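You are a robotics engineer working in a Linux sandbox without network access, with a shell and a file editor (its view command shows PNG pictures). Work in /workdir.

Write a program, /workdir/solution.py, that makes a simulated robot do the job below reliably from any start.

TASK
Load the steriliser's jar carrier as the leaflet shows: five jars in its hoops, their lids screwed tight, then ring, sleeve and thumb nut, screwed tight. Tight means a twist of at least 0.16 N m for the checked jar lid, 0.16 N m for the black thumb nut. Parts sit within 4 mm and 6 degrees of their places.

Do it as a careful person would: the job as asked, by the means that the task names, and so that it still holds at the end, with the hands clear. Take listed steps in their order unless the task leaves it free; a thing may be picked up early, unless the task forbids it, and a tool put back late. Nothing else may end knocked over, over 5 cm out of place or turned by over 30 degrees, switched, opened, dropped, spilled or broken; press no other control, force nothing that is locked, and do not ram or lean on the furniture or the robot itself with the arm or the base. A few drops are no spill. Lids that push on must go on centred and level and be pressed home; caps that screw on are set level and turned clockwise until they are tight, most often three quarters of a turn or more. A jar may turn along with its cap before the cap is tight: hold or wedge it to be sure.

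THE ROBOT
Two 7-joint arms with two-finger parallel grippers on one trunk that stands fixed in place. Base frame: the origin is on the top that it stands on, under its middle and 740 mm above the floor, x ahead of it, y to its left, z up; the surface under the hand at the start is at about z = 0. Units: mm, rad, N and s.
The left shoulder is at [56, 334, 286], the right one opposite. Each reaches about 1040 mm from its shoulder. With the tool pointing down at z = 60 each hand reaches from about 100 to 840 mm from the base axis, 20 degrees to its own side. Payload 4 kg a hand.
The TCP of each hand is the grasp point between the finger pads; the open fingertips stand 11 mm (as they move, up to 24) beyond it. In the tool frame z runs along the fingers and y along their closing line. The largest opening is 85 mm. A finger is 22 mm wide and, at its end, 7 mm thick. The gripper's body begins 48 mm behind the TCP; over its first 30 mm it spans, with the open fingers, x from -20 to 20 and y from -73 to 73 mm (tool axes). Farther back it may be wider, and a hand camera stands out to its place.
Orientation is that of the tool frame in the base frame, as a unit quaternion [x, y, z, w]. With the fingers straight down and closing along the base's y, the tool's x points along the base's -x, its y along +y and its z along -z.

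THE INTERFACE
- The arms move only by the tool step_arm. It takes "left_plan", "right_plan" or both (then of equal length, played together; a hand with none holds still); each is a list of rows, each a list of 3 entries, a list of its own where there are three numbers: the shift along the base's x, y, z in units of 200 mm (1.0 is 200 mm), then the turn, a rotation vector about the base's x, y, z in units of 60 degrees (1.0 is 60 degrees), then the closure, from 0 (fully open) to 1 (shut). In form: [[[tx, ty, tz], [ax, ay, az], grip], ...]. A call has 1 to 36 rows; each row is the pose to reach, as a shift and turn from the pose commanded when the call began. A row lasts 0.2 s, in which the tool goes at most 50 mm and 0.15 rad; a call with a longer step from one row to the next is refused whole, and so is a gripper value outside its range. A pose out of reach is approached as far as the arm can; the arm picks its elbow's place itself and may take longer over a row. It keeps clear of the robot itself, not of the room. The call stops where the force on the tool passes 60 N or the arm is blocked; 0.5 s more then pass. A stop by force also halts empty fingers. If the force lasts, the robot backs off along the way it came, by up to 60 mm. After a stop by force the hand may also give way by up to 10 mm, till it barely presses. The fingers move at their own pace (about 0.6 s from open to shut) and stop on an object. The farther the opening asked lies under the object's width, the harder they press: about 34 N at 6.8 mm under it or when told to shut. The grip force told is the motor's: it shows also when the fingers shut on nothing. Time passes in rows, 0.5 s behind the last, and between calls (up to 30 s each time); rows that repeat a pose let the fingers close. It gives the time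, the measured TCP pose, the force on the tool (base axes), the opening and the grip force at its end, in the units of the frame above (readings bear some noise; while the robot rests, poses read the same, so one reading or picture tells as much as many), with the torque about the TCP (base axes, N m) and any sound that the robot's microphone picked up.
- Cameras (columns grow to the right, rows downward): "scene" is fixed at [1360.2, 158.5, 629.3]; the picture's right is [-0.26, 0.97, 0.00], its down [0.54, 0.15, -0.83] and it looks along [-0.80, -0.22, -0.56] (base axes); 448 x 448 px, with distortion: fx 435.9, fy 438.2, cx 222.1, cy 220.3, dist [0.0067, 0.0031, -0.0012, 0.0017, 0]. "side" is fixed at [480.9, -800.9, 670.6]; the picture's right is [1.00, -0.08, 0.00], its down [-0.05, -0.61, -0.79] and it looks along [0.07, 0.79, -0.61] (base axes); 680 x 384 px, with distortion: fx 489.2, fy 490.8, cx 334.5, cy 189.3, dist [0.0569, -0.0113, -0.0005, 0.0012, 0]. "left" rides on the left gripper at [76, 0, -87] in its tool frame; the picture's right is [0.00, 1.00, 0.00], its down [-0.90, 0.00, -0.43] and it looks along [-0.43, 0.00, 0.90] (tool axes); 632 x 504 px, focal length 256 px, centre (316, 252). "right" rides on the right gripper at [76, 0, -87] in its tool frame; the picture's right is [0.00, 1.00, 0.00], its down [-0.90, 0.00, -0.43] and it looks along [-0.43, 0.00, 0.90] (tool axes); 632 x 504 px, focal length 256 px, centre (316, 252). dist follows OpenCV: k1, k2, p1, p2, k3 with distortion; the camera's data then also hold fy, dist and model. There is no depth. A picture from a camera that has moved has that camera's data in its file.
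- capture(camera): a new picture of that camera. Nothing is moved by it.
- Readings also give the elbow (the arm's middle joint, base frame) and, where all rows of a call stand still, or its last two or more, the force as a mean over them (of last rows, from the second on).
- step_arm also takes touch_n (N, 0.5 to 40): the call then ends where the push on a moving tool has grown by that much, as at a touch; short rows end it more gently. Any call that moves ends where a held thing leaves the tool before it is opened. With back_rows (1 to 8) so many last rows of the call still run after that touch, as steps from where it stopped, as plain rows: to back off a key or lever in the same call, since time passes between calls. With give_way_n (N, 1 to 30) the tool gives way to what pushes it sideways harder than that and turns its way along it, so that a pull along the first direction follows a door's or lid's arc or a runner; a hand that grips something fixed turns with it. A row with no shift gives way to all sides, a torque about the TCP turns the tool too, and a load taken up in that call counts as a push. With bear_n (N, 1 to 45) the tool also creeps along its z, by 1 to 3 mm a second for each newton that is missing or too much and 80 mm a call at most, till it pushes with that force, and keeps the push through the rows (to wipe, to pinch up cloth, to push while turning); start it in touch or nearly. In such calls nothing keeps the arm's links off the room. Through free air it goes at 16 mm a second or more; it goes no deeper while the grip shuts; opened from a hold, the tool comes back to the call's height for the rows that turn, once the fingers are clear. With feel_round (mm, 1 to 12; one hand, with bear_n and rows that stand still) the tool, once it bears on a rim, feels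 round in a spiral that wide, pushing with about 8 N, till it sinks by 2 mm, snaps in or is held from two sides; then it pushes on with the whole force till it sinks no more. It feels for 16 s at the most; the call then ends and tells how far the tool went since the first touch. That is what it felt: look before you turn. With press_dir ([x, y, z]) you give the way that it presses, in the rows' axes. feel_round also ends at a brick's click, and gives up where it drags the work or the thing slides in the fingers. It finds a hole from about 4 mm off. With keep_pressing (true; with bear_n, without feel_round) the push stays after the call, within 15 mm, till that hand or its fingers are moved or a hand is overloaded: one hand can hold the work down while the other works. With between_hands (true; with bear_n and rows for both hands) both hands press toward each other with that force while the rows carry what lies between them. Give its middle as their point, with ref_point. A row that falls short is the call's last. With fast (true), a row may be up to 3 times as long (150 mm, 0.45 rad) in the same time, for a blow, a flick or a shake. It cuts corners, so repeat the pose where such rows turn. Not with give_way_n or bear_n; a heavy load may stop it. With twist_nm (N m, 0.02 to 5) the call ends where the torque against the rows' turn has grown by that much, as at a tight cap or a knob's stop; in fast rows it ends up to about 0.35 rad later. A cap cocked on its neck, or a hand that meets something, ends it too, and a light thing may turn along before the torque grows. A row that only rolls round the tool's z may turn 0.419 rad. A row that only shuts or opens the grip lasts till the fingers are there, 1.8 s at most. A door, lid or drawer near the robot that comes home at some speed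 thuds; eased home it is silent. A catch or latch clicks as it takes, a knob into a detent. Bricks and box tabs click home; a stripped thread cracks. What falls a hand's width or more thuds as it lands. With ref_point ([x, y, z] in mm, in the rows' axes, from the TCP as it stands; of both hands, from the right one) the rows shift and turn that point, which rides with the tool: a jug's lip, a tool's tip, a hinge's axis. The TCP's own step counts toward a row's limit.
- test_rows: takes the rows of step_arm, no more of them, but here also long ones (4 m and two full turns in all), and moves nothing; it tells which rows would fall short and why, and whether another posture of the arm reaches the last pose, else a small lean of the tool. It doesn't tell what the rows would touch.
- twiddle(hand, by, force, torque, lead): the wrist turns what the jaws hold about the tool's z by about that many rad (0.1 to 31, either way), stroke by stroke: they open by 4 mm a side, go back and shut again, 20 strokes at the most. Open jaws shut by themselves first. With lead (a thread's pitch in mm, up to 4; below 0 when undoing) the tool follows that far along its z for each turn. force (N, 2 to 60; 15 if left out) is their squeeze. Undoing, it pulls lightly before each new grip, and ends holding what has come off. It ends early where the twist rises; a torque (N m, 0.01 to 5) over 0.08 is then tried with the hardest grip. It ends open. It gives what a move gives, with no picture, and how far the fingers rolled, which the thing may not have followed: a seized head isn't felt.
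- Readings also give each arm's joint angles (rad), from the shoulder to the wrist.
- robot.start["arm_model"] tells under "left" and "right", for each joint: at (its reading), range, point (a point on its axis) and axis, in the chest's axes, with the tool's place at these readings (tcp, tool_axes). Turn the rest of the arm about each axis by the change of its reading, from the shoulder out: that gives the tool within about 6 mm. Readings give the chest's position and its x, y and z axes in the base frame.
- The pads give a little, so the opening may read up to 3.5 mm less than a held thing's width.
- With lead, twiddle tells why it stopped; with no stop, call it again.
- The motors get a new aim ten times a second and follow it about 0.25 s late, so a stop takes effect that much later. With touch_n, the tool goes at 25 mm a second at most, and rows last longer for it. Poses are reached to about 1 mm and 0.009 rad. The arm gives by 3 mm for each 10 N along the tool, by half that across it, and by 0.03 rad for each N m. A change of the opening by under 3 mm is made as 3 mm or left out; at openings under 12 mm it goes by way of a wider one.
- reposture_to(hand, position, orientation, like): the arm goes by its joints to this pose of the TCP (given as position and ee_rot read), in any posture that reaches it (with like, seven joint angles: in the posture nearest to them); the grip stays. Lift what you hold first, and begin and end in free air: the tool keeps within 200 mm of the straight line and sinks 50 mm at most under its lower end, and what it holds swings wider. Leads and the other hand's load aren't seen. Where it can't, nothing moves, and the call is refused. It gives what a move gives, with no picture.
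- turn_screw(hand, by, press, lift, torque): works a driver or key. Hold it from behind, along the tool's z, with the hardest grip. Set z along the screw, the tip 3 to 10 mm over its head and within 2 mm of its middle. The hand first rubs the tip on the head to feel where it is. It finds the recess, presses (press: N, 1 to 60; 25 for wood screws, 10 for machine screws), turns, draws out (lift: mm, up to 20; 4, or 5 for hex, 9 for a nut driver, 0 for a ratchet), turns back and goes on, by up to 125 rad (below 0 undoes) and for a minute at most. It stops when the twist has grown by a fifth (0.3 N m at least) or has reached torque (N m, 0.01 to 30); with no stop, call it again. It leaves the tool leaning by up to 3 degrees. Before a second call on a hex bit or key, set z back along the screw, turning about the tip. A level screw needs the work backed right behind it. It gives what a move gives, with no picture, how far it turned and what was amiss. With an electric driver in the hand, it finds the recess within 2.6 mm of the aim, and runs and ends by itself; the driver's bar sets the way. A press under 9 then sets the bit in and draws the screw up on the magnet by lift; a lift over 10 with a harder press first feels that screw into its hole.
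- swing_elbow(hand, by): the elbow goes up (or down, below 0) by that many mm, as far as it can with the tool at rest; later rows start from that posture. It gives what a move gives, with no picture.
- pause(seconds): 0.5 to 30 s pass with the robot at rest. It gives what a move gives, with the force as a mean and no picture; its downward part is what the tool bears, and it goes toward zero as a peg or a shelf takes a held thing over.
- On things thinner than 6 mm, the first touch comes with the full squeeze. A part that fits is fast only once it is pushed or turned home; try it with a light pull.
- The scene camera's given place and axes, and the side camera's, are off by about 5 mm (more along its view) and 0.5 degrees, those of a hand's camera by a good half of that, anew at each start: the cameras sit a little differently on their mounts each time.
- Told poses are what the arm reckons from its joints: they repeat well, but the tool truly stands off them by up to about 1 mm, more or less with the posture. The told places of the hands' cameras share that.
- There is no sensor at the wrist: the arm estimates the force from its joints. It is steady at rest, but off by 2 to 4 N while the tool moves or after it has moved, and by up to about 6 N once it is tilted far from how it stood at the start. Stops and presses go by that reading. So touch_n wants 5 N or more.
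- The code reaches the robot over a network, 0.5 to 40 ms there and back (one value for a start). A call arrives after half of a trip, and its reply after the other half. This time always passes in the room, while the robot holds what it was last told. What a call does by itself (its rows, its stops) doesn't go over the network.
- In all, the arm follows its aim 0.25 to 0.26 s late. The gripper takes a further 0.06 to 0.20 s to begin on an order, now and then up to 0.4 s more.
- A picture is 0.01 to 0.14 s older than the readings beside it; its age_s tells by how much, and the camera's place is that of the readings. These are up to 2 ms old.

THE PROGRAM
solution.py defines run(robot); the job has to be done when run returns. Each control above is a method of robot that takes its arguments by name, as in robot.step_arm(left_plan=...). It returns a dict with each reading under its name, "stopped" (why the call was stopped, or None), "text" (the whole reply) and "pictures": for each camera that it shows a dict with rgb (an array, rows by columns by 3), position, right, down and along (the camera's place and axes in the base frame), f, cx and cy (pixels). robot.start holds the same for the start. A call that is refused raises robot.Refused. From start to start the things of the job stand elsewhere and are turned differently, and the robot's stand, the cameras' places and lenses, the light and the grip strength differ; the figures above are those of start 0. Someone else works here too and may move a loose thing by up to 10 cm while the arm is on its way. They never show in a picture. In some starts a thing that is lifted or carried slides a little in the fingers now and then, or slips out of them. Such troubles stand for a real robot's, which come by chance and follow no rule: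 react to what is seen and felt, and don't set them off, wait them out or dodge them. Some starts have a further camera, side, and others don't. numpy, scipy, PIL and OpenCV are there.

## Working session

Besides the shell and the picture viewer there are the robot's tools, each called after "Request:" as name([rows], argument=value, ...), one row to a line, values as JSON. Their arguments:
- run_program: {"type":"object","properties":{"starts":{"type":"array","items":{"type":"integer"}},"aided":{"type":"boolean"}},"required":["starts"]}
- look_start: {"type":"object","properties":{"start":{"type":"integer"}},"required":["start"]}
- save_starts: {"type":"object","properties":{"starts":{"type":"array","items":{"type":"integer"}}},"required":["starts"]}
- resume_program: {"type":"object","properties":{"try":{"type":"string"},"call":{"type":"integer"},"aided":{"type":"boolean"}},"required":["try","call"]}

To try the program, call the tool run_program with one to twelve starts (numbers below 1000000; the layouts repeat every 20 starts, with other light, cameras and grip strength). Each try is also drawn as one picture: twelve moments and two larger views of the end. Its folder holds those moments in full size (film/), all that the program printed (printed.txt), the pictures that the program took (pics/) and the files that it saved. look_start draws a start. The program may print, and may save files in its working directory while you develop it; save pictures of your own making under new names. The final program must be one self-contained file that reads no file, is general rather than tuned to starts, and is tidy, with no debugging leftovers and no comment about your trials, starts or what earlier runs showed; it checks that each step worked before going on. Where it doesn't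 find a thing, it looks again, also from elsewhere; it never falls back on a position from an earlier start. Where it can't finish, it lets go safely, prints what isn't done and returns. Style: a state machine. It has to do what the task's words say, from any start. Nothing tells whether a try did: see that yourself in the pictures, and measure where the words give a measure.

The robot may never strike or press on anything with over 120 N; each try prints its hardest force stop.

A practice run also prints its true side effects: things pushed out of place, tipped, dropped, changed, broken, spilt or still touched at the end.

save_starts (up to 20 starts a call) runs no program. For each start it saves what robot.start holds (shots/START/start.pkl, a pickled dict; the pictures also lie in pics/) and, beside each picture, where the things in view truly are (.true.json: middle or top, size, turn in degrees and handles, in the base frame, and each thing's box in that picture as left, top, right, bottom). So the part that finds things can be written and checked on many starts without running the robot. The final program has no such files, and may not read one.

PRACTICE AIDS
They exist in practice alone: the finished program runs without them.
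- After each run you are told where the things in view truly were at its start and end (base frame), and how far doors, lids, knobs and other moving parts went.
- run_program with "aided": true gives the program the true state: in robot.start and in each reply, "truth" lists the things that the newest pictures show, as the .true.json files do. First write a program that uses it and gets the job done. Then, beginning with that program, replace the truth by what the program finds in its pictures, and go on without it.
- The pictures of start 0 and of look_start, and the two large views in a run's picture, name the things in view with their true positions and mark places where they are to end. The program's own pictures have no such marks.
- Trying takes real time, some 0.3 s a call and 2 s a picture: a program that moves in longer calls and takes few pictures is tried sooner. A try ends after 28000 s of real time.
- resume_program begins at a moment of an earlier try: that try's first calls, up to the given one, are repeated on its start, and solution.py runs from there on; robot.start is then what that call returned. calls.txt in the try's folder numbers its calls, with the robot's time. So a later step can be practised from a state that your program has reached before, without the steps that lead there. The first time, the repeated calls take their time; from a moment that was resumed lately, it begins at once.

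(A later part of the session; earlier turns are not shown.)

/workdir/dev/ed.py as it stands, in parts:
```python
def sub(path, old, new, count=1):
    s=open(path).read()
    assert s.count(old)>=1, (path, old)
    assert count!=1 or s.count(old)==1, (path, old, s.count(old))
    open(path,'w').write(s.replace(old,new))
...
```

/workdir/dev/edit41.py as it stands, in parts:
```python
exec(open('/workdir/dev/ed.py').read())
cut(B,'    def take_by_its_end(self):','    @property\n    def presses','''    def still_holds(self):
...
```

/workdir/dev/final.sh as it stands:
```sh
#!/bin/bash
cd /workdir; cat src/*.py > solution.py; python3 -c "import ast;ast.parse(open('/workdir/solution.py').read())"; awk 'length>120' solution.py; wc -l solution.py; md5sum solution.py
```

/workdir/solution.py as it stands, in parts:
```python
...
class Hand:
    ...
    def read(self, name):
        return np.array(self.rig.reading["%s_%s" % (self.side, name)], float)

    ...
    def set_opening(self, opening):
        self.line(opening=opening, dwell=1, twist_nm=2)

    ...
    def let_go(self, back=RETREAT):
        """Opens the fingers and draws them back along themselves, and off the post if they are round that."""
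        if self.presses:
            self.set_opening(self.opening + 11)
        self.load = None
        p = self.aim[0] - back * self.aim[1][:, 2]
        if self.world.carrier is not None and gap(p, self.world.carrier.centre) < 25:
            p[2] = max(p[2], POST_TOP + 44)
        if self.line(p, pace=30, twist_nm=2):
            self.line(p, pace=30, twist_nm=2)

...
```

```bash
cd /workdir && cut -c1-300 runs/045_start231/log.txt
```

```text
 1032 STATE choose 
 1032 STATE hold_jar 
 1038    #2 repo l t771 [300.3 499.9 409.5] yaw -34 tilt 0.3 Fz 0.6 Tz -0.01 w 60.0 0.0   DQ 0.18  
 1038    #3 step r t772 [571.1 -72.2 78.6] yaw -51 tilt 76.1 Fz 2.8 Tz -0.58 w 63.2 0.0 twist_nm=2    
 1042    #4 repo r t774 [536.0 -64.3 269.3] yaw -128 tilt 84.6 Fz 3.3 Tz -0.68 w 63.2 0.1     
 1051    #5 repo r t786 [507.1 -196.9 79.0] yaw -49 tilt 74.9 Fz 3.7 Tz -0.15 w 63.2 0.1     
 1052    #6 repo r t788 [449.8 -139.4 77.9] yaw -111 tilt 76.0 Fz 3.8 Tz 0.24 w 63.2 0.1     
 1053    #7 step l t789 [300.4 499.9 409.4] yaw -34 tilt 0.3 Fz 0.8 Tz -0.02 w 63.2 0.1 twist_nm=2    
 1055    #8 repo l t792 [533.0 292.6 348.3] yaw -73 tilt 2.2 Fz 0.2 Tz 0.14 w 63.2 0.1     
 1057    #9 repo l t795 [517.6 -88.1 213.2] yaw -111 tilt 0.1 Fz 0.4 Tz 0.08 w 63.2 0.0     
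 1058    #10 capture 0
 1059    #11 step l t796 [475.6 -73.4 156.7] yaw -111 tilt 0.1 Fz -0.1 Tz -0.08 w 63.2 0.0     
 1060    #12 capture 1
 1060   measure_fitted lid4 z80.6 t0 v0.99 d[1.3 0.5 1.2] err[0.9 0.6 2.8] tilt0
 1061    #13 step r t797 [454.1 -131.6 76.1] yaw -110 tilt 75.8 Fz 2.4 Tz 0.07 w 63.2 0.0     
 1062    #14 step r t800 [468.6 -93.2 66.2] yaw -111 tilt 75.9 Fz 3.3 Tz 0.07 w 63.2 0.0 touch_n=10    
 1066    #15 step r t801 [468.5 -93.0 66.3] yaw -110 tilt 75.9 Fz 3.9 Tz -0.07 w 54.1 22.5 twist_nm=2    
 1066 STATE tighten_lid holder right rise 14 lean 0 sweep 17
 1067    #16 step l t802 [477.3 -72.3 124.9] yaw -111 tilt 0.1 Fz -0.4 Tz -0.1 w 63.2 0.1    TW -0.10 -0.12 
 1071    #17 step l t803 [477.1 -72.0 102.0] yaw -111 tilt 0.0 Fz 0.9 Tz 0.1 w 63.2 0.1 touch_n=10   TW 0.10 -0.05 
 1075    #18 step l t804 [475.6 -72.6 101.9] yaw -94 tilt 0.2 Fz 0.9 Tz 0.14 w 63.2 0.0 twist_nm=0.5   TW 0.14 -0.08 
 1078    #19 step l t806 [475.1 -72.3 101.8] yaw -94 tilt 0.3 Fz 1.1 Tz 0.19 w 51.7 21.9 twist_nm=2   TW 0.19 -0.03 
 1089    #20 step l t809 [479.5 -72.5 102.1] yaw -127 tilt 0.3 Fz -0.3 Tz 0.42 w 52.4 23.7 twist_nm=0.5   TW 0.43 -0.69 
 1093    #21 step l t810 [478.5 -73.4 102.1] yaw -128 tilt 0.3 Fz -2.1 Tz -0.07 w 60.0 0.1 twist_nm=2   TW -0.07 0.08 
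 1097    #22 step l t812 [476.1 -72.2 102.1] yaw -94 tilt 0.2 Fz -0.4 Tz -0.12 w 60.0 0.0 twist_nm=0.5   TW -0.11 0.09 
 1101    #23 step l t813 [475.2 -72.0 102.5] yaw -94 tilt 0.3 Fz -0.4 Tz -0.15 w 52.0 22.3 twist_nm=2   TW -0.14 0.12 
 1107    #24 step l t815 [476.1 -72.1 102.2] yaw -103 tilt 0.2 Fz 0.1 Tz -0.26 w 52.4 22.4 twist_nm=0.5   TW -0.25 0.53  stopped in row 5 (left hand): the torque grew by the amount asked
 1111    #25 step l t816 [476.4 -71.9 102.1] yaw -102 tilt 0.1 Fz 0.0 Tz 0.07 w 60.4 0.1 twist_nm=2   TW 0.08 0.08 
 1115    #26 step l t818 [476.3 -71.8 202.2] yaw -102 tilt 0.1 Fz -0.2 Tz -0.05 w 60.4 0.0 twist_nm=2   TW -0.04 0.05 
 1116    #27 step r t819 [468.4 -92.9 66.9] yaw -112 tilt 75.9 Fz 1.9 Tz 0.07 w 63.6 0.0 twist_nm=2   TW 0.06 -0.04 
 1117    #28 step r t820 [450.5 -138.4 79.3] yaw -112 tilt 75.7 Fz 4.0 Tz 0.0 w 63.6 0.2 twist_nm=2   TW -0.05 -0.03 
 1117 END troubles 0
```

```bash
cd /workdir && python3 - <<'E'
exec(open('dev/ed.py').read())
sub(B,'''        if self.presses:
            self.set_opening(self.opening + 11)''','''        if self.presses or self.load is not None:
            self.set_opening(self.opening + 11)''')
E
grep -n "let_go" src/*.py | wc -l; dev/final.sh; python3 dev/undef.py solution.py; grep -n -i -E "truth|LOG|debug|pickle|open\(|start [0-9]|trial|TODO" solution.py; diff v/solution_040.py solution.py; cat src/a_geom.py
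```

```text
12
2455 solution.py
587863481f6dc5c6c25b73bc22ffbc05  solution.py
UNDEFINED self in top
unused local outer hand_spheres
unused local inner hand_spheres
unused local elbow link_spheres
unused local wrist link_spheres
unused local foot link_spheres
unused local turn between
unused local grip trace
unused local p trace
unused local R trace
unused local level route
unused local path pieces
unused local y beside_fingers
unused local tip beside_fingers
unused local centre beside
unused local axis beside
unused local radius beside
unused local half beside
unused local holes misses
unused local lens in_sight
unused local sights candidates
unused local shell path
unused local ways clamp
unused local crossed clamp
unused local slant clamp
unused local shoulder laying
unused local yaw hover_over
unused globals {'run', 'Outline'}
unused attrs set()
undefined attrs set()
868:        return blur(cv2.morphologyEx(plainly, cv2.MORPH_CLOSE, np.ones((11, 11))), 8)
914:    grey = np.log(grey + 12)
536,541c536,543
<     def take_by_its_end(self):
<         """Grips a load anew that has slid until the fingers caught a thinner part; it may hang by its very top."""
<         self.set_opening(self.opening - SQUEEZE)
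<         held = self.held
<         hanging = held.centre + held.axis * ((UP * fingertip(self.opening) - held.top) @ held.axis)
<         self.held = Thing(held.kind, hanging, held.axis, held.spin)
---
>     def still_holds(self):
>         """Whether the load is in the fingers. They feel for one that has slid, as it may hang loosely by its top."""
>         if self.load is not None and not self.grips(self.load):
>             self.set_opening(max(self.opening - SQUEEZE, 4))
>             held = self.held
>             hanging = held.centre + held.axis * ((UP * fingertip(self.opening) - held.top) @ held.axis)
>             self.held = Thing(held.kind, hanging, held.axis, held.spin)
>         return self.load is not None and self.presses
661c663
<         if self.presses:
---
>         if self.presses or self.load is not None:
1933c1935
< LID_TWIST, MOST_LID_TWIST, NUT_TWIST = 0.18, 0.5, 0.25
---
> LID_TWIST, SURE_LID_TWIST, MOST_LID_TWIST, NUT_TWIST = 0.18, 0.3, 0.5, 0.25
2336c2338,2341
<         """Turns the lid of the held jar in short strokes, until it has stood firm through several in a row."""
---
>         """Turns the lid of the held jar in short strokes, until it has stood firm through several in a row.
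> 
>         The arms feel a twist only roughly, so a stroke that is barely firm counts for less.
>         """
2341c2346
<         for _ in range(int(1.3 / clamp.sweep) + 2):
---
>         for _ in range(int(1.3 / clamp.sweep) + 4):
2349c2354
<             firm = firm + 1 if twist > LID_TWIST else 0
---
>             firm = firm + min(twist / SURE_LID_TWIST, 1) if twist > LID_TWIST else 0
2405c2410
<             if hand.load is not None and hand.presses:
---
>             if hand.still_holds():
2416,2417d2420
<         if not hand.grips(thing):
<             hand.take_by_its_end()
2428c2431
<                 if not hand.presses:
---
>                 if not hand.still_holds():
2430c2433
<         if hand.presses:
---
>         if hand.still_holds():
"""Loads the steriliser's jar carrier: five jars, their lids, then ring, sleeve and thumb nut.

The hands' cameras find the carrier by the holes in its plate and the parts by their outlines. Each part is measured
from close by, carried low, checked in the fingers and lowered until it is felt to rest in its place. A lid is screwed
down and then tightened while the other hand holds its jar. The states of the job are the methods of Job.

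Lengths are in mm, angles in rad and twists in N m; places are in the base frame unless told otherwise.
"""

import itertools
import math

import cv2
import numpy as np
from scipy import ndimage, sparse
from scipy.optimize import least_squares
from scipy.sparse.csgraph import dijkstra
from scipy.spatial.transform import Rotation

# ---------------------------------------------------------------- geometry

UP = np.array([0.0, 0.0, 1.0])
FINGERS_DOWN = np.diag([-1.0, 1.0, -1.0])
LENS = np.array([76.0, 0.0, -87.0])
LENS_AXES = np.array([[0, -0.9022, -0.4313], [1, 0, 0], [0, -0.4313, 0.9022]])


def vec(*values):
    return np.array(values, float)


def unit(v):
    return np.asarray(v, float) / max(np.linalg.norm(v), 1e-12)


def norm(v):
    return float(np.linalg.norm(v))


def rot(rotvec):
    return Rotation.from_rotvec(rotvec).as_matrix()


def rotvec(matrix):
    return Rotation.from_matrix(matrix).as_rotvec()


def heading(angle):
    return vec(math.cos(angle), math.sin(angle), 0)


def bearing(v):
    return math.atan2(v[1], v[0])


def wrap(angle):
    return (angle + np.pi) % (2 * np.pi) - np.pi


def at_height(p, z):
    return vec(p[0], p[1], z)


def gap(a, b):
    """Distance between two places as seen from above."""
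    return math.hypot(a[0] - b[0], a[1] - b[1])


def angle_between(a, b):
    return math.acos(float(np.clip(unit(a) @ unit(b), -1, 1)))


def swing(a, b):
    """The smallest rotation that takes direction a to direction b."""
    axis = np.cross(a, b)
    if norm(axis) < 1e-9:
        return np.eye(3) if np.dot(a, b) > 0 else rot(np.pi * across(a)[0])
    return rot(unit(axis) * angle_between(a, b))


def across(axis):
    """Two unit vectors at right angles to an axis and to each other."""
    u = unit(np.cross(axis, UP if abs(unit(axis)[2]) < 0.9 else vec(0, -1, 0)))
    return u, np.cross(unit(axis), u)


def tool(yaw, pitch=0.0):
    """Fingers down with the camera looking along yaw; pitch lifts the fingertips that way."""
    return rot(yaw * UP) @ rot(vec(0, -pitch, 0)) @ FINGERS_DOWN


def skew(v):
    return np.array([[0, -v[2], v[1]], [v[2], 0, -v[0]], [-v[1], v[0], 0]], float)


class Chain:
    """Kinematics of one seven-joint arm, for many postures at once."""

    def __init__(self, model, chest):
        self.low, self.high = np.array(model["range"]).T
        self.axes = np.array([unit(a) for a in model["axis"]])
        self.points = np.array(model["point"]) + chest
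        self.tcp = np.array(model["tcp"]) + chest
        self.frame = Rotation.from_matrix(np.array(model["tool_axes"]).T).as_matrix()
        p, R, points, axes = self.forward(-np.array(model["at"]))
        self.tcp, self.frame, self.points, self.axes = p[0], R[0], points[0], axes[0]
        self.shoulder = at_height(self.points[0], self.points[1][2])
        self.upper, self.fore = np.diff(self.points[[1, 3, 5], 2])
        self.hand = self.tcp[2] - self.points[5][2]
        self.signs = np.sign(self.axes.sum(1))

    def forward(self, q):
        """Tool place and axes, and a point and direction on each joint's axis."""
        q = np.atleast_2d(q)
        R, t = np.tile(np.eye(3), (len(q), 1, 1)), np.zeros((len(q), 3))
        points, axes = np.empty((len(q), 7, 3)), np.empty((len(q), 7, 3))
        sin, cos = np.sin(q)[:, :, None, None], np.cos(q)[:, :, None, None]
        for i in range(7):
            points[:, i], axes[:, i] = R @ self.points[i] + t, R @ self.axes[i]
            K = skew(self.axes[i])
            R = R @ (np.eye(3) + sin[:, i] * K + (1 - cos[:, i]) * (K @ K))
            t = points[:, i] - R @ self.points[i]
        return R @ self.tcp + t, R @ self.frame, points, axes

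    def refine(self, q, p, R, rounds=8):
        """The postures nearest to q that reach the pose, and which of them truly do."""
        q = np.atleast_2d(q).copy()
        for i in range(rounds + 1):
            tcp, frame, points, axes = self.forward(q)
            turn = Rotation.from_matrix(R @ frame.transpose(0, 2, 1)).as_rotvec()
            miss = np.hstack([(p - tcp) / 300, turn])
            good = np.abs(miss).max(1) < 2e-4
            if good.all() or i == rounds:
                break
            J = np.concatenate([np.cross(axes, tcp[:, None] - points) / 300, axes], axis=2)
            step = (J @ np.linalg.solve(J.transpose(0, 2, 1) @ J + 1e-5 * np.eye(6), miss[..., None]))[..., 0]
            q += step * np.minimum(1, 0.5 / np.maximum(np.abs(step).max(1, keepdims=True), 1e-9))
        return q, good

    def slack(self, q):
        """How far the nearest joint is from its end."""
        return np.minimum(q - self.low, self.high - q).min(-1)

    def postures(self, p, R, swivels=np.radians(np.arange(-90, 91, 15))):
        """Postures that reach the pose, with the elbow swung to several places."""
        reach = p - self.hand * R[:, 2] - self.shoulder
        d = norm(reach)
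        if not 235 < d < self.upper + self.fore - 4:
            return np.empty((0, 7))
        line = reach / d
        high = unit(UP - line[2] * line)
        along = (d * d + self.upper ** 2 - self.fore ** 2) / (2 * d)
        out = math.sqrt(self.upper ** 2 - along ** 2)
        upper = (along * line + out * (np.cos(swivels)[:, None] * high
                                       + np.sin(swivels)[:, None] * np.cross(line, high))) / self.upper
        fore = (reach - self.upper * upper) / self.fore
        hinge = np.cross(upper, fore)
        hinge /= np.linalg.norm(hinge, axis=1, keepdims=True)
        first = euler_zyz(np.stack([np.cross(hinge, upper), hinge, upper], axis=2))
        last = euler_zyz(np.stack([np.cross(hinge, fore), hinge, fore], axis=1) @ R @ self.frame.T)
        bend = np.arccos(np.clip((upper * fore).sum(1), -1, 1))
        q = np.column_stack([first, bend, last])
        leaning_back = q * vec(1, -1, 1, 1, 1, 1, 1) + vec(np.pi, 0, np.pi, 0, 0, 0, 0)
        q = np.where((np.abs(q[:, 2]) > 2.4)[:, None], leaning_back, q)
        q, good = self.refine(wrap(q * self.signs), p, R)
        return q[good & (self.slack(q) > 0.04)]


def euler_zyz(R):
    return np.column_stack([np.arctan2(R[:, 1, 2], R[:, 0, 2]), np.arccos(np.clip(R[:, 2, 2], -1, 1)),
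                            np.arctan2(R[:, 2, 1], -R[:, 2, 0])])
```

Request:
run_program(starts=[300,301,302,303,304,305,306,307,308,309,310,311])

```text
start 300: the program ran to its end; ended at 1342 s after 738 calls; force stops 0; side effects: none; picture: runs/046_start300/film.png
truly, at the start (base frame, mm): jar carrier middle [463.0, -10.0, 92.0], turned 45.0 degrees; small rillettes jar middle [308.0, -126.0, 45.0], turned 91.0 degrees; small rillettes jar middle [258.0, -248.0, 45.0], turned -28.0 degrees; small rillettes jar middle [488.0, -219.0, 45.0], turned 45.0 degrees; small rillettes jar middle [329.0, -309.0, 45.0], turned -168.0 degrees; small rillettes jar middle [357.0, -207.0, 45.0], turned 15.0 degrees; clamping ring middle [567.0, 197.0, 23.0], turned 42.0 degrees; wooden sleeve middle [865.0, 90.0, 20.0], turned 64.0 degrees; checked jar lid middle [555.0, -159.0, 17.0], turned 45.0 degrees; checked jar lid middle [631.0, -111.0, 17.0], turned -144.0 degrees; checked jar lid middle [685.0, 77.0, 17.0], turned -48.0 degrees; checked jar lid middle [761.0, -11.0, 15.0], turned -89.0 degrees; checked jar lid middle [787.0, 316.0, 5.0], turned -33.0 degrees; black thumb nut middle [705.0, 252.0, 11.0], turned -80.0 degrees; jar board middle [488.0, -35.0, 13.0], turned 45.0 degrees; leaflet middle [275.0, 186.0, 133.0], turned 42.0 degrees
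truly, at the end (base frame, mm): jar carrier middle [464.0, -10.0, 92.0], turned 45.0 degrees; small rillettes jar middle [418.0, 37.0, 53.0], turned -21.0 degrees; small rillettes jar middle [475.0, -75.0, 53.0], turned -155.0 degrees; small rillettes jar middle [494.0, 49.0, 53.0], turned -98.0 degrees; small rillettes jar middle [530.0, -20.0, 53.0], turned 33.0 degrees; small rillettes jar middle [404.0, -40.0, 53.0], turned -54.0 degrees; clamping ring middle [465.0, -10.0, 99.0], turned 44.0 degrees; wooden sleeve middle [464.0, -11.0, 130.0], turned 33.0 degrees; checked jar lid middle [404.0, -40.0, 83.0], turned 30.0 degrees; checked jar lid middle [475.0, -75.0, 83.0], turned -172.0 degrees; checked jar lid middle [418.0, 37.0, 83.0], turned 104.0 degrees; checked jar lid middle [494.0, 49.0, 83.0], turned 34.0 degrees; checked jar lid middle [530.0, -20.0, 83.0], turned 72.0 degrees; black thumb nut middle [464.0, -10.0, 160.0], turned -94.0 degrees; cheese mill crank middle [178.0, 733.0, 280.0], turned to -0.0 degrees (shut 0.0, open 360.0); cheese mill middle [178.0, 723.0, 245.0], turned -135.0 degrees
truly, parts that move: cheese mill crank turns from 0 (shut) to 360 (open) degrees: -0 at the start, -0 to -0 on the way, -0 at the end
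The carrier is loaded. Twists in N m: lid 0.50, lid 0.26, lid 0.50, lid 0.50, lid 0.50, nut 0.25

start 301: the program ran to its end; ended at 1571 s after 812 calls; force stops 0; side effects: none; picture: runs/046_start301/film.png
truly, at the start (base frame, mm): jar carrier middle [534.0, 60.0, 92.0], turned 45.0 degrees; small rillettes jar middle [383.0, -266.0, 45.0], turned 58.0 degrees; small rillettes jar middle [639.0, -74.0, 45.0], turned 135.0 degrees; small rillettes jar middle [583.0, -131.0, 45.0], turned -54.0 degrees; small rillettes jar middle [335.0, -170.0, 45.0], turned 143.0 degrees; small rillettes jar middle [467.0, -120.0, 45.0], turned 45.0 degrees; clamping ring middle [704.0, 181.0, 23.0], turned 45.0 degrees; wooden sleeve middle [923.0, 128.0, 9.0], turned -119.0 degrees; checked jar lid middle [366.0, -83.0, 17.0], turned -168.0 degrees; checked jar lid middle [686.0, -28.0, 17.0], turned 45.0 degrees; checked jar lid middle [762.0, 24.0, 17.0], turned 141.0 degrees; checked jar lid middle [856.0, 80.0, 14.0], turned 140.0 degrees; checked jar lid middle [752.0, 425.0, 5.0], turned -11.0 degrees; black thumb nut middle [857.0, 294.0, 9.0], turned -96.0 degrees; leaflet middle [308.0, 216.0, 133.0], turned 50.0 degrees; jar board middle [559.0, 36.0, 13.0], turned 45.0 degrees
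truly, at the end (base frame, mm): jar carrier middle [534.0, 60.0, 92.0], turned 45.0 degrees; small rillettes jar middle [601.0, 49.0, 53.0], turned -14.0 degrees; small rillettes jar middle [489.0, 108.0, 53.0], turned -17.0 degrees; small rillettes jar middle [566.0, 119.0, 53.0], turned -148.0 degrees; small rillettes jar middle [546.0, -5.0, 53.0], turned -11.0 degrees; small rillettes jar middle [477.0, 30.0, 53.0], turned -12.0 degrees; clamping ring middle [535.0, 60.0, 99.0], turned 43.0 degrees; wooden sleeve middle [535.0, 60.0, 130.0], turned 68.0 degrees; checked jar lid middle [546.0, -5.0, 83.0], turned 61.0 degrees; checked jar lid middle [477.0, 30.0, 83.0], turned -136.0 degrees; checked jar lid middle [489.0, 108.0, 83.0], turned 68.0 degrees; checked jar lid middle [601.0, 49.0, 83.0], turned 136.0 degrees; checked jar lid middle [566.0, 119.0, 83.0], turned -9.0 degrees; black thumb nut middle [534.0, 60.0, 160.0], turned -123.0 degrees; spinner lid middle [-5.0, 627.0, 243.0], turned to -0.0 degrees (shut 0.0, open 95.0); spinner crank middle [-38.0, 592.0, 282.0], turned to -0.0 degrees (shut 0.0, open 360.0)
truly, parts that move: spinner lid turns from 0 (shut) to 95 (open) degrees: -0 at the start, -0 to -0 on the way, -0 at the end; spinner crank turns from 0 (shut) to 360 (open) degrees: -0 at the start, -0 to -0 on the way, -0 at the end
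insert: the lid has shifted in the fingers
The carrier is loaded. Twists in N m: lid 0.50, lid 0.50, lid 0.50, lid 0.50, lid 0.63, nut 0.25

start 302: the program ran to its end; ended at 1312 s after 653 calls; force stops 0; side effects: none; picture: runs/046_start302/film.png
truly, at the start (base frame, mm): jar carrier middle [497.0, -46.0, 92.0], turned 91.0 degrees; small rillettes jar middle [501.0, -232.0, 45.0], turned -100.0 degrees; small rillettes jar middle [698.0, -251.0, 45.0], turned -104.0 degrees; small rillettes jar middle [687.0, -343.0, 45.0], turned -146.0 degrees; small rillettes jar middle [541.0, -355.0, 45.0], turned -153.0 degrees; small rillettes jar middle [672.0, -166.0, 45.0], turned -97.0 degrees; clamping ring middle [527.0, 161.0, 23.0], turned 91.0 degrees; wooden sleeve middle [451.0, 264.0, 32.0], turned -75.0 degrees; checked jar lid middle [650.0, -72.0, 17.0], turned -16.0 degrees; checked jar lid middle [665.0, 3.0, 17.0], turned 91.0 degrees; checked jar lid middle [664.0, 88.0, 17.0], turned 91.0 degrees; checked jar lid middle [662.0, 173.0, 17.0], turned 91.0 degrees; checked jar lid middle [685.0, 346.0, 5.0], turned 111.0 degrees; black thumb nut middle [614.0, 359.0, 9.0], turned 176.0 degrees; leaflet middle [211.0, 17.0, 133.0], turned 82.0 degrees; jar board middle [532.0, -45.0, 13.0], turned 91.0 degrees
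truly, at the end (base frame, mm): jar carrier middle [502.0, -37.0, 92.0], turned 91.0 degrees; small rillettes jar middle [437.0, -37.0, 53.0], turned -166.0 degrees; small rillettes jar middle [485.0, -99.0, 53.0], turned 178.0 degrees; small rillettes jar middle [558.0, -74.0, 53.0], turned -173.0 degrees; small rillettes jar middle [555.0, 4.0, 53.0], turned -146.0 degrees; small rillettes jar middle [482.0, 26.0, 53.0], turned 149.0 degrees; clamping ring middle [503.0, -36.0, 99.0], turned 90.0 degrees; wooden sleeve middle [503.0, -36.0, 130.0], turned -98.0 degrees; checked jar lid middle [485.0, -99.0, 83.0], turned 41.0 degrees; checked jar lid middle [555.0, 4.0, 83.0], turned 152.0 degrees; checked jar lid middle [482.0, 26.0, 83.0], turned -165.0 degrees; checked jar lid middle [558.0, -74.0, 83.0], turned 119.0 degrees; checked jar lid middle [437.0, -37.0, 83.0], turned -129.0 degrees; black thumb nut middle [502.0, -37.0, 160.0], turned 176.0 degrees
survey: the carrier is no longer where it was
The carrier is loaded. Twists in N m: lid 0.50, lid 0.50, lid 0.50, lid 0.50, lid 0.50, nut 0.25

start 303: the program ran to its end; ended at 1513 s after 782 calls; force stops 0; side effects: none; picture: runs/046_start303/film.png
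truly, at the start (base frame, mm): jar carrier middle [502.0, 23.0, 92.0], turned 44.0 degrees; small rillettes jar middle [412.0, -325.0, 45.0], turned -163.0 degrees; small rillettes jar middle [456.0, -231.0, 45.0], turned 47.0 degrees; small rillettes jar middle [524.0, -186.0, 45.0], turned 44.0 degrees; small rillettes jar middle [339.0, -238.0, 45.0], turned 98.0 degrees; small rillettes jar middle [408.0, -130.0, 45.0], turned -45.0 degrees; clamping ring middle [640.0, 185.0, 23.0], turned 40.0 degrees; wooden sleeve middle [731.0, 328.0, 20.0], turned 69.0 degrees; checked jar lid middle [592.0, -127.0, 17.0], turned 44.0 degrees; checked jar lid middle [678.0, -84.0, 17.0], turned -43.0 degrees; checked jar lid middle [714.0, -9.0, 17.0], turned 44.0 degrees; checked jar lid middle [751.0, 75.0, 17.0], turned -10.0 degrees; checked jar lid middle [827.0, 137.0, 17.0], turned 77.0 degrees; black thumb nut middle [857.0, 235.0, 9.0], turned 121.0 degrees; leaflet middle [324.0, 233.0, 133.0], turned 40.0 degrees; jar board middle [527.0, -2.0, 13.0], turned 44.0 degrees
truly, at the end (base frame, mm): jar carrier middle [503.0, 23.0, 92.0], turned 44.0 degrees; small rillettes jar middle [514.0, -42.0, 53.0], turned 175.0 degrees; small rillettes jar middle [445.0, -7.0, 53.0], turned -9.0 degrees; small rillettes jar middle [536.0, 81.0, 53.0], turned -82.0 degrees; small rillettes jar middle [569.0, 11.0, 53.0], turned 44.0 degrees; small rillettes jar middle [457.0, 70.0, 53.0], turned -154.0 degrees; clamping ring middle [504.0, 23.0, 99.0], turned 44.0 degrees; wooden sleeve middle [503.0, 23.0, 130.0], turned 68.0 degrees; checked jar lid middle [445.0, -7.0, 83.0], turned 120.0 degrees; checked jar lid middle [514.0, -42.0, 83.0], turned 60.0 degrees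; checked jar lid middle [457.0, 70.0, 83.0], turned 164.0 degrees; checked jar lid middle [536.0, 81.0, 83.0], turned 55.0 degrees; checked jar lid middle [569.0, 11.0, 83.0], turned 139.0 degrees; black thumb nut middle [503.0, 23.0, 160.0], turned 92.0 degrees; cheese mill middle [214.0, 759.0, 245.0], turned -135.0 degrees; cheese dish middle [152.0, 697.0, 140.0], turned -135.0 degrees
fetch: the jar is no longer where it was
insert: the lid has shifted in the fingers
The carrier is loaded. Twists in N m: lid 0.26, lid 0.50, lid 0.50, lid 0.50, lid 0.45, nut 0.25

start 304: the program ran to its end; ended at 1328 s after 711 calls; force stops 0; side effects: none; picture: runs/046_start304/film.png
truly, at the start (base frame, mm): jar carrier middle [463.0, -10.0, 92.0], turned 45.0 degrees; small rillettes jar middle [331.0, -325.0, 45.0], turned 69.0 degrees; small rillettes jar middle [413.0, -284.0, 45.0], turned -54.0 degrees; small rillettes jar middle [489.0, -201.0, 45.0], turned 34.0 degrees; small rillettes jar middle [274.0, -228.0, 45.0], turned -51.0 degrees; small rillettes jar middle [281.0, -128.0, 45.0], turned 136.0 degrees; clamping ring middle [633.0, 110.0, 23.0], turned 45.0 degrees; wooden sleeve middle [779.0, 207.0, 20.0], turned 64.0 degrees; checked jar lid middle [555.0, -159.0, 17.0], turned 45.0 degrees; checked jar lid middle [615.0, -99.0, 17.0], turned 45.0 degrees; checked jar lid middle [681.0, -65.0, 17.0], turned -122.0 degrees; checked jar lid middle [752.0, 9.0, 17.0], turned -33.0 degrees; checked jar lid middle [680.0, 308.0, 5.0], turned 138.0 degrees; black thumb nut middle [795.0, 96.0, 21.0], turned 130.0 degrees; leaflet middle [242.0, 193.0, 133.0], turned 44.0 degrees; jar board middle [488.0, -35.0, 13.0],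 turned 45.0 degrees
truly, at the end (base frame, mm): jar carrier middle [464.0, -10.0, 92.0], turned 45.0 degrees; small rillettes jar middle [475.0, -75.0, 53.0], turned -55.0 degrees; small rillettes jar middle [493.0, 49.0, 53.0], turned -58.0 degrees; small rillettes jar middle [416.0, 38.0, 53.0], turned -61.0 degrees; small rillettes jar middle [529.0, -19.0, 53.0], turned -115.0 degrees; small rillettes jar middle [405.0, -38.0, 53.0], turned 23.0 degrees; clamping ring middle [465.0, -9.0, 99.0], turned 46.0 degrees; wooden sleeve middle [464.0, -10.0, 130.0], turned 85.0 degrees; checked jar lid middle [405.0, -38.0, 83.0], turned 18.0 degrees; checked jar lid middle [475.0, -75.0, 83.0], turned 169.0 degrees; checked jar lid middle [416.0, 38.0, 83.0], turned 15.0 degrees; checked jar lid middle [529.0, -19.0, 83.0], turned 107.0 degrees; checked jar lid middle [493.0, 49.0, 83.0], turned -97.0 degrees; black thumb nut middle [464.0, -10.0, 160.0], turned 130.0 degrees; cheese mill crank middle [178.0, 733.0, 280.0], turned to -0.0 degrees (shut 0.0, open 360.0); cheese mill middle [178.0, 723.0, 245.0], turned -135.0 degrees
truly, parts that move: cheese mill crank turns from 0 (shut) to 360 (open) degrees: -0 at the start, -0 to -0 on the way, -0 at the end
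fetch: the jar is no longer where it was
The carrier is loaded. Twists in N m: lid 0.50, lid 0.50, lid 0.50, lid 0.50, lid 0.50, nut 0.25

start 305: the program ran to its end; ended at 1183 s after 619 calls; force stops 0; side effects: none; picture: runs/046_start305/film.png
truly, at the start (base frame, mm): jar carrier middle [431.0, -47.0, 92.0], turned 46.0 degrees; small rillettes jar middle [314.0, -392.0, 45.0], turned 50.0 degrees; small rillettes jar middle [398.0, -316.0, 45.0], turned 46.0 degrees; small rillettes jar middle [356.0, -232.0, 45.0], turned 24.0 degrees; small rillettes jar middle [253.0, -162.0, 45.0], turned -73.0 degrees; small rillettes jar middle [246.0, -332.0, 45.0], turned 107.0 degrees; clamping ring middle [600.0, 75.0, 23.0], turned 46.0 degrees; wooden sleeve middle [677.0, 218.0, 20.0], turned 78.0 degrees; checked jar lid middle [554.0, -203.0, 17.0], turned 125.0 degrees; checked jar lid middle [584.0, -134.0, 17.0], turned 46.0 degrees; checked jar lid middle [643.0, -73.0, 17.0], turned 46.0 degrees; checked jar lid middle [703.0, -13.0, 17.0], turned 46.0 degrees; checked jar lid middle [762.0, 48.0, 17.0], turned 46.0 degrees; black thumb nut middle [819.0, 110.0, 9.0], turned 12.0 degrees; leaflet middle [247.0, 192.0, 133.0], turned 52.0 degrees; jar board middle [456.0, -72.0, 13.0], turned 46.0 degrees
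truly, at the end (base frame, mm): jar carrier middle [431.0, -47.0, 92.0], turned 46.0 degrees; small rillettes jar middle [497.0, -56.0, 53.0], turned 10.0 degrees; small rillettes jar middle [372.0, -79.0, 53.0], turned -100.0 degrees; small rillettes jar middle [383.0, -2.0, 53.0], turned -76.0 degrees; small rillettes jar middle [461.0, 12.0, 53.0], turned -130.0 degrees; small rillettes jar middle [442.0, -112.0, 53.0], turned 84.0 degrees; clamping ring middle [431.0, -46.0, 99.0], turned 44.0 degrees; wooden sleeve middle [431.0, -47.0, 130.0], turned 55.0 degrees; checked jar lid middle [442.0, -112.0, 83.0], turned -158.0 degrees; checked jar lid middle [372.0, -79.0, 83.0], turned 134.0 degrees; checked jar lid middle [383.0, -2.0, 83.0], turned 1.0 degrees; checked jar lid middle [497.0, -56.0, 83.0], turned -134.0 degrees; checked jar lid middle [461.0, 12.0, 83.0], turned 59.0 degrees; black thumb nut middle [431.0, -47.0, 160.0], turned -2.0 degrees; cheese mill presser middle [159.0, 690.0, 352.0], slid to -0.0 (shut 0.0, open 38.0); cheese mill lid middle [144.0, 705.0, 383.0], turned to -0.0 degrees (shut 0.0, open 100.0)
truly, parts that move: cheese mill presser slides from 0 (shut) to 38 (open) mm: -0 at the start, -0 to -0 on the way, -0 at the end; cheese mill lid turns from 0 (shut) to 100 (open) degrees: -0 at the start, -0 to -0 on the way, -0 at the end
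The carrier is loaded. Twists in N m: lid 0.50, lid 0.50, lid 0.50, lid 0.50, lid 0.50, nut 0.25

start 306: the program ran to its end; ended at 688 s after 264 calls; force stops 0; side effects: st jar2 broken; picture: runs/046_start306/film.png
truly, at the start (base frame, mm): jar carrier middle [485.0, -130.0, 92.0], turned 90.0 degrees; small rillettes jar middle [676.0, -428.0, 45.0], turned -108.0 degrees; small rillettes jar middle [650.0, -345.0, 45.0], turned 90.0 degrees; small rillettes jar middle [650.0, -260.0, 45.0], turned 90.0 degrees; small rillettes jar middle [571.0, -453.0, 45.0], turned 121.0 degrees; small rillettes jar middle [565.0, -305.0, 45.0], turned 90.0 degrees; clamping ring middle [505.0, 102.0, 23.0], turned 92.0 degrees; wooden sleeve middle [669.0, 261.0, 20.0], turned -5.0 degrees; checked jar lid middle [669.0, -187.0, 17.0], turned 9.0 degrees; checked jar lid middle [480.0, -310.0, 17.0], turned 21.0 degrees; checked jar lid middle [655.0, 0.0, 17.0], turned 90.0 degrees; checked jar lid middle [655.0, 85.0, 17.0], turned 90.0 degrees; checked jar lid middle [562.0, 231.0, 13.0], turned -179.0 degrees; black thumb nut middle [492.0, 247.0, 9.0], turned -13.0 degrees; jar board middle [520.0, -130.0, 13.0], turned 90.0 degrees; leaflet middle [185.0, -43.0, 133.0], turned 94.0 degrees
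truly, at the end (base frame, mm): jar carrier middle [485.0, -130.0, 92.0], turned 90.0 degrees; small rillettes jar middle [539.0, -91.0, 53.0], turned -4.0 degrees; small rillettes jar middle [465.0, -66.0, 53.0], turned 90.0 degrees; small rillettes jar middle [6916.0, 10724.0, -60756.0], turned 5.0 degrees; small rillettes jar middle [464.0, -191.0, 53.0], turned -163.0 degrees; small rillettes jar middle [420.0, -129.0, 53.0], turned 108.0 degrees; clamping ring middle [505.0, 102.0, 23.0], turned 92.0 degrees; wooden sleeve middle [669.0, 261.0, 20.0], turned -5.0 degrees; checked jar lid middle [685.0, -171.0, 17.0], turned -1.0 degrees; checked jar lid middle [480.0, -310.0, 17.0], turned 21.0 degrees; checked jar lid middle [655.0, 0.0, 17.0], turned 90.0 degrees; checked jar lid middle [655.0, 85.0, 17.0], turned 90.0 degrees; checked jar lid middle [562.0, 231.0, 13.0], turned -179.0 degrees; black thumb nut middle [492.0, 247.0, 9.0], turned -13.0 degrees
carry: the right hand did not get where it was sent (stopped in row 7 (right hand): the held thing left the tool; the commanded pose is now the measured one)
Not done: 1 jar not fitted, 5 lid not fitted, 1 ring not fitted, 1 sleeve not fitted, 1 nut not fitted

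start 307: the program ran to its end; ended at 1429 s after 758 calls; force stops 0; side effects: none; picture: runs/046_start307/film.png
truly, at the start (base frame, mm): jar carrier middle [463.0, -10.0, 92.0], turned 45.0 degrees; small rillettes jar middle [343.0, -364.0, 45.0], turned 73.0 degrees; small rillettes jar middle [267.0, -211.0, 45.0], turned 147.0 degrees; small rillettes jar middle [505.0, -215.0, 45.0], turned -145.0 degrees; small rillettes jar middle [312.0, -135.0, 45.0], turned -13.0 degrees; small rillettes jar middle [412.0, -249.0, 45.0], turned -69.0 degrees; clamping ring middle [633.0, 110.0, 23.0], turned 45.0 degrees; wooden sleeve middle [761.0, 223.0, 20.0], turned -63.0 degrees; checked jar lid middle [555.0, -159.0, 17.0], turned 45.0 degrees; checked jar lid middle [615.0, -99.0, 17.0], turned 45.0 degrees; checked jar lid middle [675.0, -39.0, 17.0], turned 45.0 degrees; checked jar lid middle [528.0, 168.0, 17.0], turned -132.0 degrees; checked jar lid middle [668.0, 248.0, 17.0], turned -156.0 degrees; black thumb nut middle [813.0, 169.0, 9.0], turned 6.0 degrees; leaflet middle [266.0, 196.0, 133.0], turned 44.0 degrees; jar board middle [488.0, -35.0, 13.0], turned 45.0 degrees
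truly, at the end (base frame, mm): jar carrier middle [464.0, -10.0, 92.0], turned 45.0 degrees; small rillettes jar middle [530.0, -20.0, 53.0], turned 61.0 degrees; small rillettes jar middle [475.0, -76.0, 53.0], turned 77.0 degrees; small rillettes jar middle [493.0, 49.0, 53.0], turned 70.0 degrees; small rillettes jar middle [417.0, 37.0, 53.0], turned -111.0 degrees; small rillettes jar middle [405.0, -40.0, 53.0], turned -107.0 degrees; clamping ring middle [464.0, -10.0, 99.0], turned 46.0 degrees; wooden sleeve middle [463.0, -11.0, 130.0], turned -34.0 degrees; checked jar lid middle [405.0, -40.0, 83.0], turned 136.0 degrees; checked jar lid middle [475.0, -76.0, 83.0], turned 105.0 degrees; checked jar lid middle [530.0, -20.0, 83.0], turned -165.0 degrees; checked jar lid middle [493.0, 49.0, 83.0], turned -119.0 degrees; checked jar lid middle [417.0, 37.0, 83.0], turned -20.0 degrees; black thumb nut middle [464.0, -10.0, 160.0], turned 23.0 degrees; cheese mill middle [178.0, 723.0, 245.0], turned -135.0 degrees; cheese dish middle [116.0, 661.0, 140.0], turned -135.0 degrees
insert: the lid does not go down in its place
The carrier is loaded. Twists in N m: lid 0.50, lid 0.50, lid 0.50, lid 0.50, lid 0.33, nut 0.25

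start 308: the program ran to its end; ended at 1296 s after 692 calls; force stops 0; side effects: none; picture: runs/046_start308/film.png
truly, at the start (base frame, mm): jar carrier middle [463.0, -10.0, 92.0], turned 45.0 degrees; small rillettes jar middle [245.0, -208.0, 45.0], turned 86.0 degrees; small rillettes jar middle [287.0, -395.0, 27.0], turned -49.0 degrees; small rillettes jar middle [526.0, -233.0, 45.0], turned -131.0 degrees; small rillettes jar middle [270.0, -303.0, 45.0], turned -120.0 degrees; small rillettes jar middle [397.0, -229.0, 45.0], turned -108.0 degrees; clamping ring middle [633.0, 110.0, 23.0], turned 45.0 degrees; wooden sleeve middle [764.0, 256.0, 20.0], turned 96.0 degrees; checked jar lid middle [319.0, -112.0, 17.0], turned -50.0 degrees; checked jar lid middle [615.0, -99.0, 17.0], turned 45.0 degrees; checked jar lid middle [698.0, -50.0, 17.0], turned 36.0 degrees; checked jar lid middle [792.0, 58.0, 17.0], turned -144.0 degrees; checked jar lid middle [821.0, 143.0, 13.0], turned 65.0 degrees; black thumb nut middle [686.0, 245.0, 21.0], turned -14.0 degrees; leaflet middle [323.0, 213.0, 133.0], turned 45.0 degrees; jar board middle [488.0, -35.0, 13.0], turned 45.0 degrees
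truly, at the end (base frame, mm): jar carrier middle [463.0, -10.0, 92.0], turned 45.0 degrees; small rillettes jar middle [403.0, -40.0, 53.0], turned 35.0 degrees; small rillettes jar middle [475.0, -75.0, 53.0], turned 30.0 degrees; small rillettes jar middle [493.0, 50.0, 53.0], turned 96.0 degrees; small rillettes jar middle [529.0, -20.0, 53.0], turned 95.0 degrees; small rillettes jar middle [416.0, 38.0, 53.0], turned 153.0 degrees; clamping ring middle [464.0, -10.0, 99.0], turned 46.0 degrees; wooden sleeve middle [464.0, -10.0, 130.0], turned 96.0 degrees; checked jar lid middle [475.0, -75.0, 83.0], turned 71.0 degrees; checked jar lid middle [403.0, -40.0, 83.0], turned 34.0 degrees; checked jar lid middle [416.0, 38.0, 83.0], turned 170.0 degrees; checked jar lid middle [529.0, -20.0, 83.0], turned 5.0 degrees; checked jar lid middle [493.0, 50.0, 83.0], turned 2.0 degrees; black thumb nut middle [463.0, -10.0, 160.0], turned -14.0 degrees; cheese mill presser middle [194.0, 725.0, 352.0], slid to -0.0 (shut 0.0, open 38.0); cheese mill lid middle [179.0, 740.0, 383.0], turned to -0.0 degrees (shut 0.0, open 100.0)
truly, parts that move: cheese mill presser slides from 0 (shut) to 38 (open) mm: -0 at the start, -0 to -0 on the way, -0 at the end; cheese mill lid turns from 0 (shut) to 100 (open) degrees: -0 at the start, -0 to -0 on the way, -0 at the end
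The carrier is loaded. Twists in N m: lid 0.50, lid 0.50, lid 0.50, lid 0.50, lid 0.50, nut 0.25

start 309: the program ran to its end; ended at 1221 s after 682 calls; force stops 0; side effects: none; picture: runs/046_start309/film.png
truly, at the start (base frame, mm): jar carrier middle [506.0, -103.0, 92.0], turned 135.0 degrees; small rillettes jar middle [602.0, -262.0, 45.0], turned 121.0 degrees; small rillettes jar middle [735.0, -173.0, 45.0], turned 48.0 degrees; small rillettes jar middle [796.0, -119.0, 45.0], turned 42.0 degrees; small rillettes jar middle [770.0, -285.0, 45.0], turned -99.0 degrees; small rillettes jar middle [837.0, -195.0, 45.0], turned 89.0 degrees; clamping ring middle [305.0, 64.0, 23.0], turned -131.0 degrees; wooden sleeve middle [250.0, 166.0, 20.0], turned -157.0 degrees; checked jar lid middle [654.0, -11.0, 17.0], turned 135.0 degrees; checked jar lid middle [617.0, 64.0, 17.0], turned 126.0 degrees; checked jar lid middle [567.0, 136.0, 15.0], turned 163.0 degrees; checked jar lid middle [474.0, 170.0, 17.0], turned 135.0 degrees; checked jar lid middle [414.0, 230.0, 17.0], turned 135.0 degrees; black thumb nut middle [354.0, 289.0, 9.0], turned 57.0 degrees; leaflet middle [281.0, -245.0, 133.0], turned 135.0 degrees; jar board middle [530.0, -78.0, 13.0], turned 135.0 degrees
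truly, at the end (base frame, mm): jar carrier middle [506.0, -103.0, 92.0], turned 135.0 degrees; small rillettes jar middle [461.0, -149.0, 53.0], turned -4.0 degrees; small rillettes jar middle [448.0, -73.0, 53.0], turned -21.0 degrees; small rillettes jar middle [537.0, -162.0, 53.0], turned -75.0 degrees; small rillettes jar middle [517.0, -38.0, 53.0], turned 106.0 degrees; small rillettes jar middle [571.0, -94.0, 53.0], turned -25.0 degrees; clamping ring middle [505.0, -104.0, 99.0], turned -152.0 degrees; wooden sleeve middle [506.0, -103.0, 130.0], turned -157.0 degrees; checked jar lid middle [461.0, -149.0, 83.0], turned -162.0 degrees; checked jar lid middle [448.0, -73.0, 83.0], turned -83.0 degrees; checked jar lid middle [537.0, -162.0, 83.0], turned 177.0 degrees; checked jar lid middle [517.0, -38.0, 83.0], turned -160.0 degrees; checked jar lid middle [571.0, -94.0, 83.0], turned -133.0 degrees; black thumb nut middle [506.0, -103.0, 160.0], turned 75.0 degrees; leaflet middle [281.0, -245.0, 133.0], turned 135.0 degrees; spinner lid middle [-62.0, -641.0, 243.0], turned to -0.0 degrees (shut 0.0, open 95.0)
truly, parts that move: spinner lid turns from 0 (shut) to 95 (open) degrees: -0 at the start, -0 to -0 on the way, -0 at the end
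The carrier is loaded. Twists in N m: lid 0.50, lid 0.50, lid 0.50, lid 0.50, lid 0.50, nut 0.25

start 310: the program ran to its end; ended at 1362 s after 720 calls; force stops 0; side effects: none; picture: runs/046_start310/film.png
truly, at the start (base frame, mm): jar carrier middle [463.0, -10.0, 92.0], turned 45.0 degrees; small rillettes jar middle [394.0, -362.0, 45.0], turned 107.0 degrees; small rillettes jar middle [359.0, -269.0, 45.0], turned 112.0 degrees; small rillettes jar middle [214.0, -329.0, 27.0], turned -44.0 degrees; small rillettes jar middle [294.0, -138.0, 45.0], turned -79.0 degrees; small rillettes jar middle [514.0, -225.0, 45.0], turned 141.0 degrees; clamping ring middle [611.0, 148.0, 23.0], turned -48.0 degrees; wooden sleeve middle [753.0, 236.0, 9.0], turned -46.0 degrees; checked jar lid middle [555.0, -159.0, 17.0], turned 45.0 degrees; checked jar lid middle [615.0, -99.0, 17.0], turned 45.0 degrees; checked jar lid middle [712.0, -62.0, 15.0], turned -47.0 degrees; checked jar lid middle [762.0, 28.0, 17.0], turned 178.0 degrees; checked jar lid middle [839.0, 246.0, 5.0], turned 90.0 degrees; black thumb nut middle [675.0, 261.0, 21.0], turned 63.0 degrees; leaflet middle [286.0, 215.0, 133.0], turned 46.0 degrees; jar board middle [488.0, -35.0, 13.0], turned 45.0 degrees
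truly, at the end (base frame, mm): jar carrier middle [463.0, -11.0, 92.0], turned 45.0 degrees; small rillettes jar middle [529.0, -21.0, 53.0], turned -41.0 degrees; small rillettes jar middle [405.0, -40.0, 53.0], turned 43.0 degrees; small rillettes jar middle [475.0, -76.0, 53.0], turned -12.0 degrees; small rillettes jar middle [415.0, 35.0, 53.0], turned 166.0 degrees; small rillettes jar middle [492.0, 49.0, 53.0], turned -10.0 degrees; clamping ring middle [465.0, -11.0, 99.0], turned -26.0 degrees; wooden sleeve middle [464.0, -11.0, 130.0], turned 41.0 degrees; checked jar lid middle [475.0, -76.0, 83.0], turned 163.0 degrees; checked jar lid middle [405.0, -40.0, 83.0], turned 90.0 degrees; checked jar lid middle [529.0, -21.0, 83.0], turned 85.0 degrees; checked jar lid middle [492.0, 49.0, 83.0], turned -24.0 degrees; checked jar lid middle [415.0, 35.0, 83.0], turned 164.0 degrees; black thumb nut middle [463.0, -11.0, 160.0], turned 63.0 degrees; cheese mill presser middle [194.0, 725.0, 352.0], slid to -0.0 (shut 0.0, open 38.0); cheese mill lid middle [179.0, 740.0, 383.0], turned to -0.0 degrees (shut 0.0, open 100.0)
truly, parts that move: cheese mill presser slides from 0 (shut) to 38 (open) mm: -0 at the start, -0 to -0 on the way, -0 at the end; cheese mill lid turns from 0 (shut) to 100 (open) degrees: -0 at the start, -0 to -0 on the way, -0 at the end
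fetch: the right fingers did not close on the lid
The carrier is loaded. Twists in N m: lid 0.50, lid 0.50, lid 0.50, lid 0.50, lid 0.50, nut 0.25

start 311: the program ran to its end; ended at 845 s after 542 calls; force stops 0; side effects: none; picture: runs/046_start311/film.png
truly, at the start (base frame, mm): jar carrier middle [463.0, -10.0, 92.0], turned 45.0 degrees; small rillettes jar middle [318.0, -216.0, 45.0], turned 142.0 degrees; small rillettes jar middle [250.0, -264.0, 45.0], turned 92.0 degrees; small rillettes jar middle [488.0, -219.0, 45.0], turned 45.0 degrees; small rillettes jar middle [291.0, -131.0, 45.0], turned 130.0 degrees; small rillettes jar middle [410.0, -294.0, 45.0], turned 120.0 degrees; clamping ring middle [633.0, 110.0, 23.0], turned 45.0 degrees; wooden sleeve middle [745.0, 246.0, 20.0], turned 137.0 degrees; checked jar lid middle [555.0, -159.0, 17.0], turned 45.0 degrees; checked jar lid middle [615.0, -99.0, 17.0], turned 45.0 degrees; checked jar lid middle [736.0, -42.0, 14.0], turned 147.0 degrees; checked jar lid middle [780.0, 32.0, 17.0], turned 135.0 degrees; checked jar lid middle [716.0, 315.0, 5.0], turned 135.0 degrees; black thumb nut middle [817.0, 140.0, 11.0], turned 85.0 degrees; leaflet middle [252.0, 195.0, 133.0], turned 43.0 degrees; jar board middle [488.0, -35.0, 13.0], turned 45.0 degrees
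truly, at the end (base frame, mm): jar carrier middle [463.0, -11.0, 92.0], turned 45.0 degrees; small rillettes jar middle [494.0, 50.0, 53.0], turned 18.0 degrees; small rillettes jar middle [529.0, -21.0, 53.0], turned -22.0 degrees; small rillettes jar middle [417.0, 35.0, 53.0], turned 4.0 degrees; small rillettes jar middle [405.0, -42.0, 53.0], turned 48.0 degrees; small rillettes jar middle [475.0, -75.0, 53.0], turned -20.0 degrees; clamping ring middle [634.0, 110.0, 23.0], turned 45.0 degrees; wooden sleeve middle [745.0, 246.0, 20.0], turned 137.0 degrees; checked jar lid middle [405.0, -42.0, 83.0], turned 32.0 degrees; checked jar lid middle [475.0, -75.0, 83.0], turned 161.0 degrees; checked jar lid middle [529.0, -21.0, 83.0], turned -69.0 degrees; checked jar lid middle [494.0, 50.0, 83.0], turned 117.0 degrees; checked jar lid middle [417.0, 35.0, 83.0], turned -150.0 degrees; black thumb nut middle [817.0, 141.0, 11.0], turned 85.0 degrees; jar board middle [488.0, -35.0, 13.0], turned 45.0 degrees; leaflet middle [252.0, 195.0, 133.0], turned 43.0 degrees
truly, parts that move: nutcracker lever turns from 0 (shut) to 77 (open) degrees: 0 at the start, 0 to 0 on the way, 0 at the end
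fetch: the jar is no longer where it was
hold_jar: reposture_to was refused: it found no way there; nothing moved
survey: reposture_to was refused: it found no way there; nothing moved
survey: reposture_to was refused: it found no way there; nothing moved
survey: reposture_to was refused: it found no way there; nothing moved
survey: the right arm has no free way
survey: reposture_to was refused: it found no way there; nothing moved
survey: reposture_to was refused: it found no way there; nothing moved
survey: the right arm has no free way
survey: the right arm has no free way
survey: reposture_to was refused: it found no way there; nothing moved
survey: the right arm has no free way
survey: the right arm has no free way
survey: the right arm has no free way
survey: the right arm has no free way
survey: the right arm has no free way
survey: the right arm has no free way
survey: the right arm has no free way
survey: the right arm has no free way
survey: reposture_to was refused: it found no way there; nothing moved
survey: reposture_to was refused: it found no way there; nothing moved
survey: the right arm has no free way
survey: reposture_to was refused: it found no way there; nothing moved
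survey: the right hand did not get where it was sent (None)
survey: the right hand did not get where it was sent (None)
survey: reposture_to was refused: it found no way there; nothing moved
survey: reposture_to was refused: it found no way there; nothing moved
survey: reposture_to was refused: it found no way there; nothing moved
survey: reposture_to was refused: it found no way there; nothing moved
survey: reposture_to was refused: it found no way there; nothing moved
leave: reposture_to was refused: it found no way there; nothing moved
Not done: 1 ring not fitted, 1 sleeve not fitted, 1 nut not fitted, lid not tight, lid not tight, lid not tight
```

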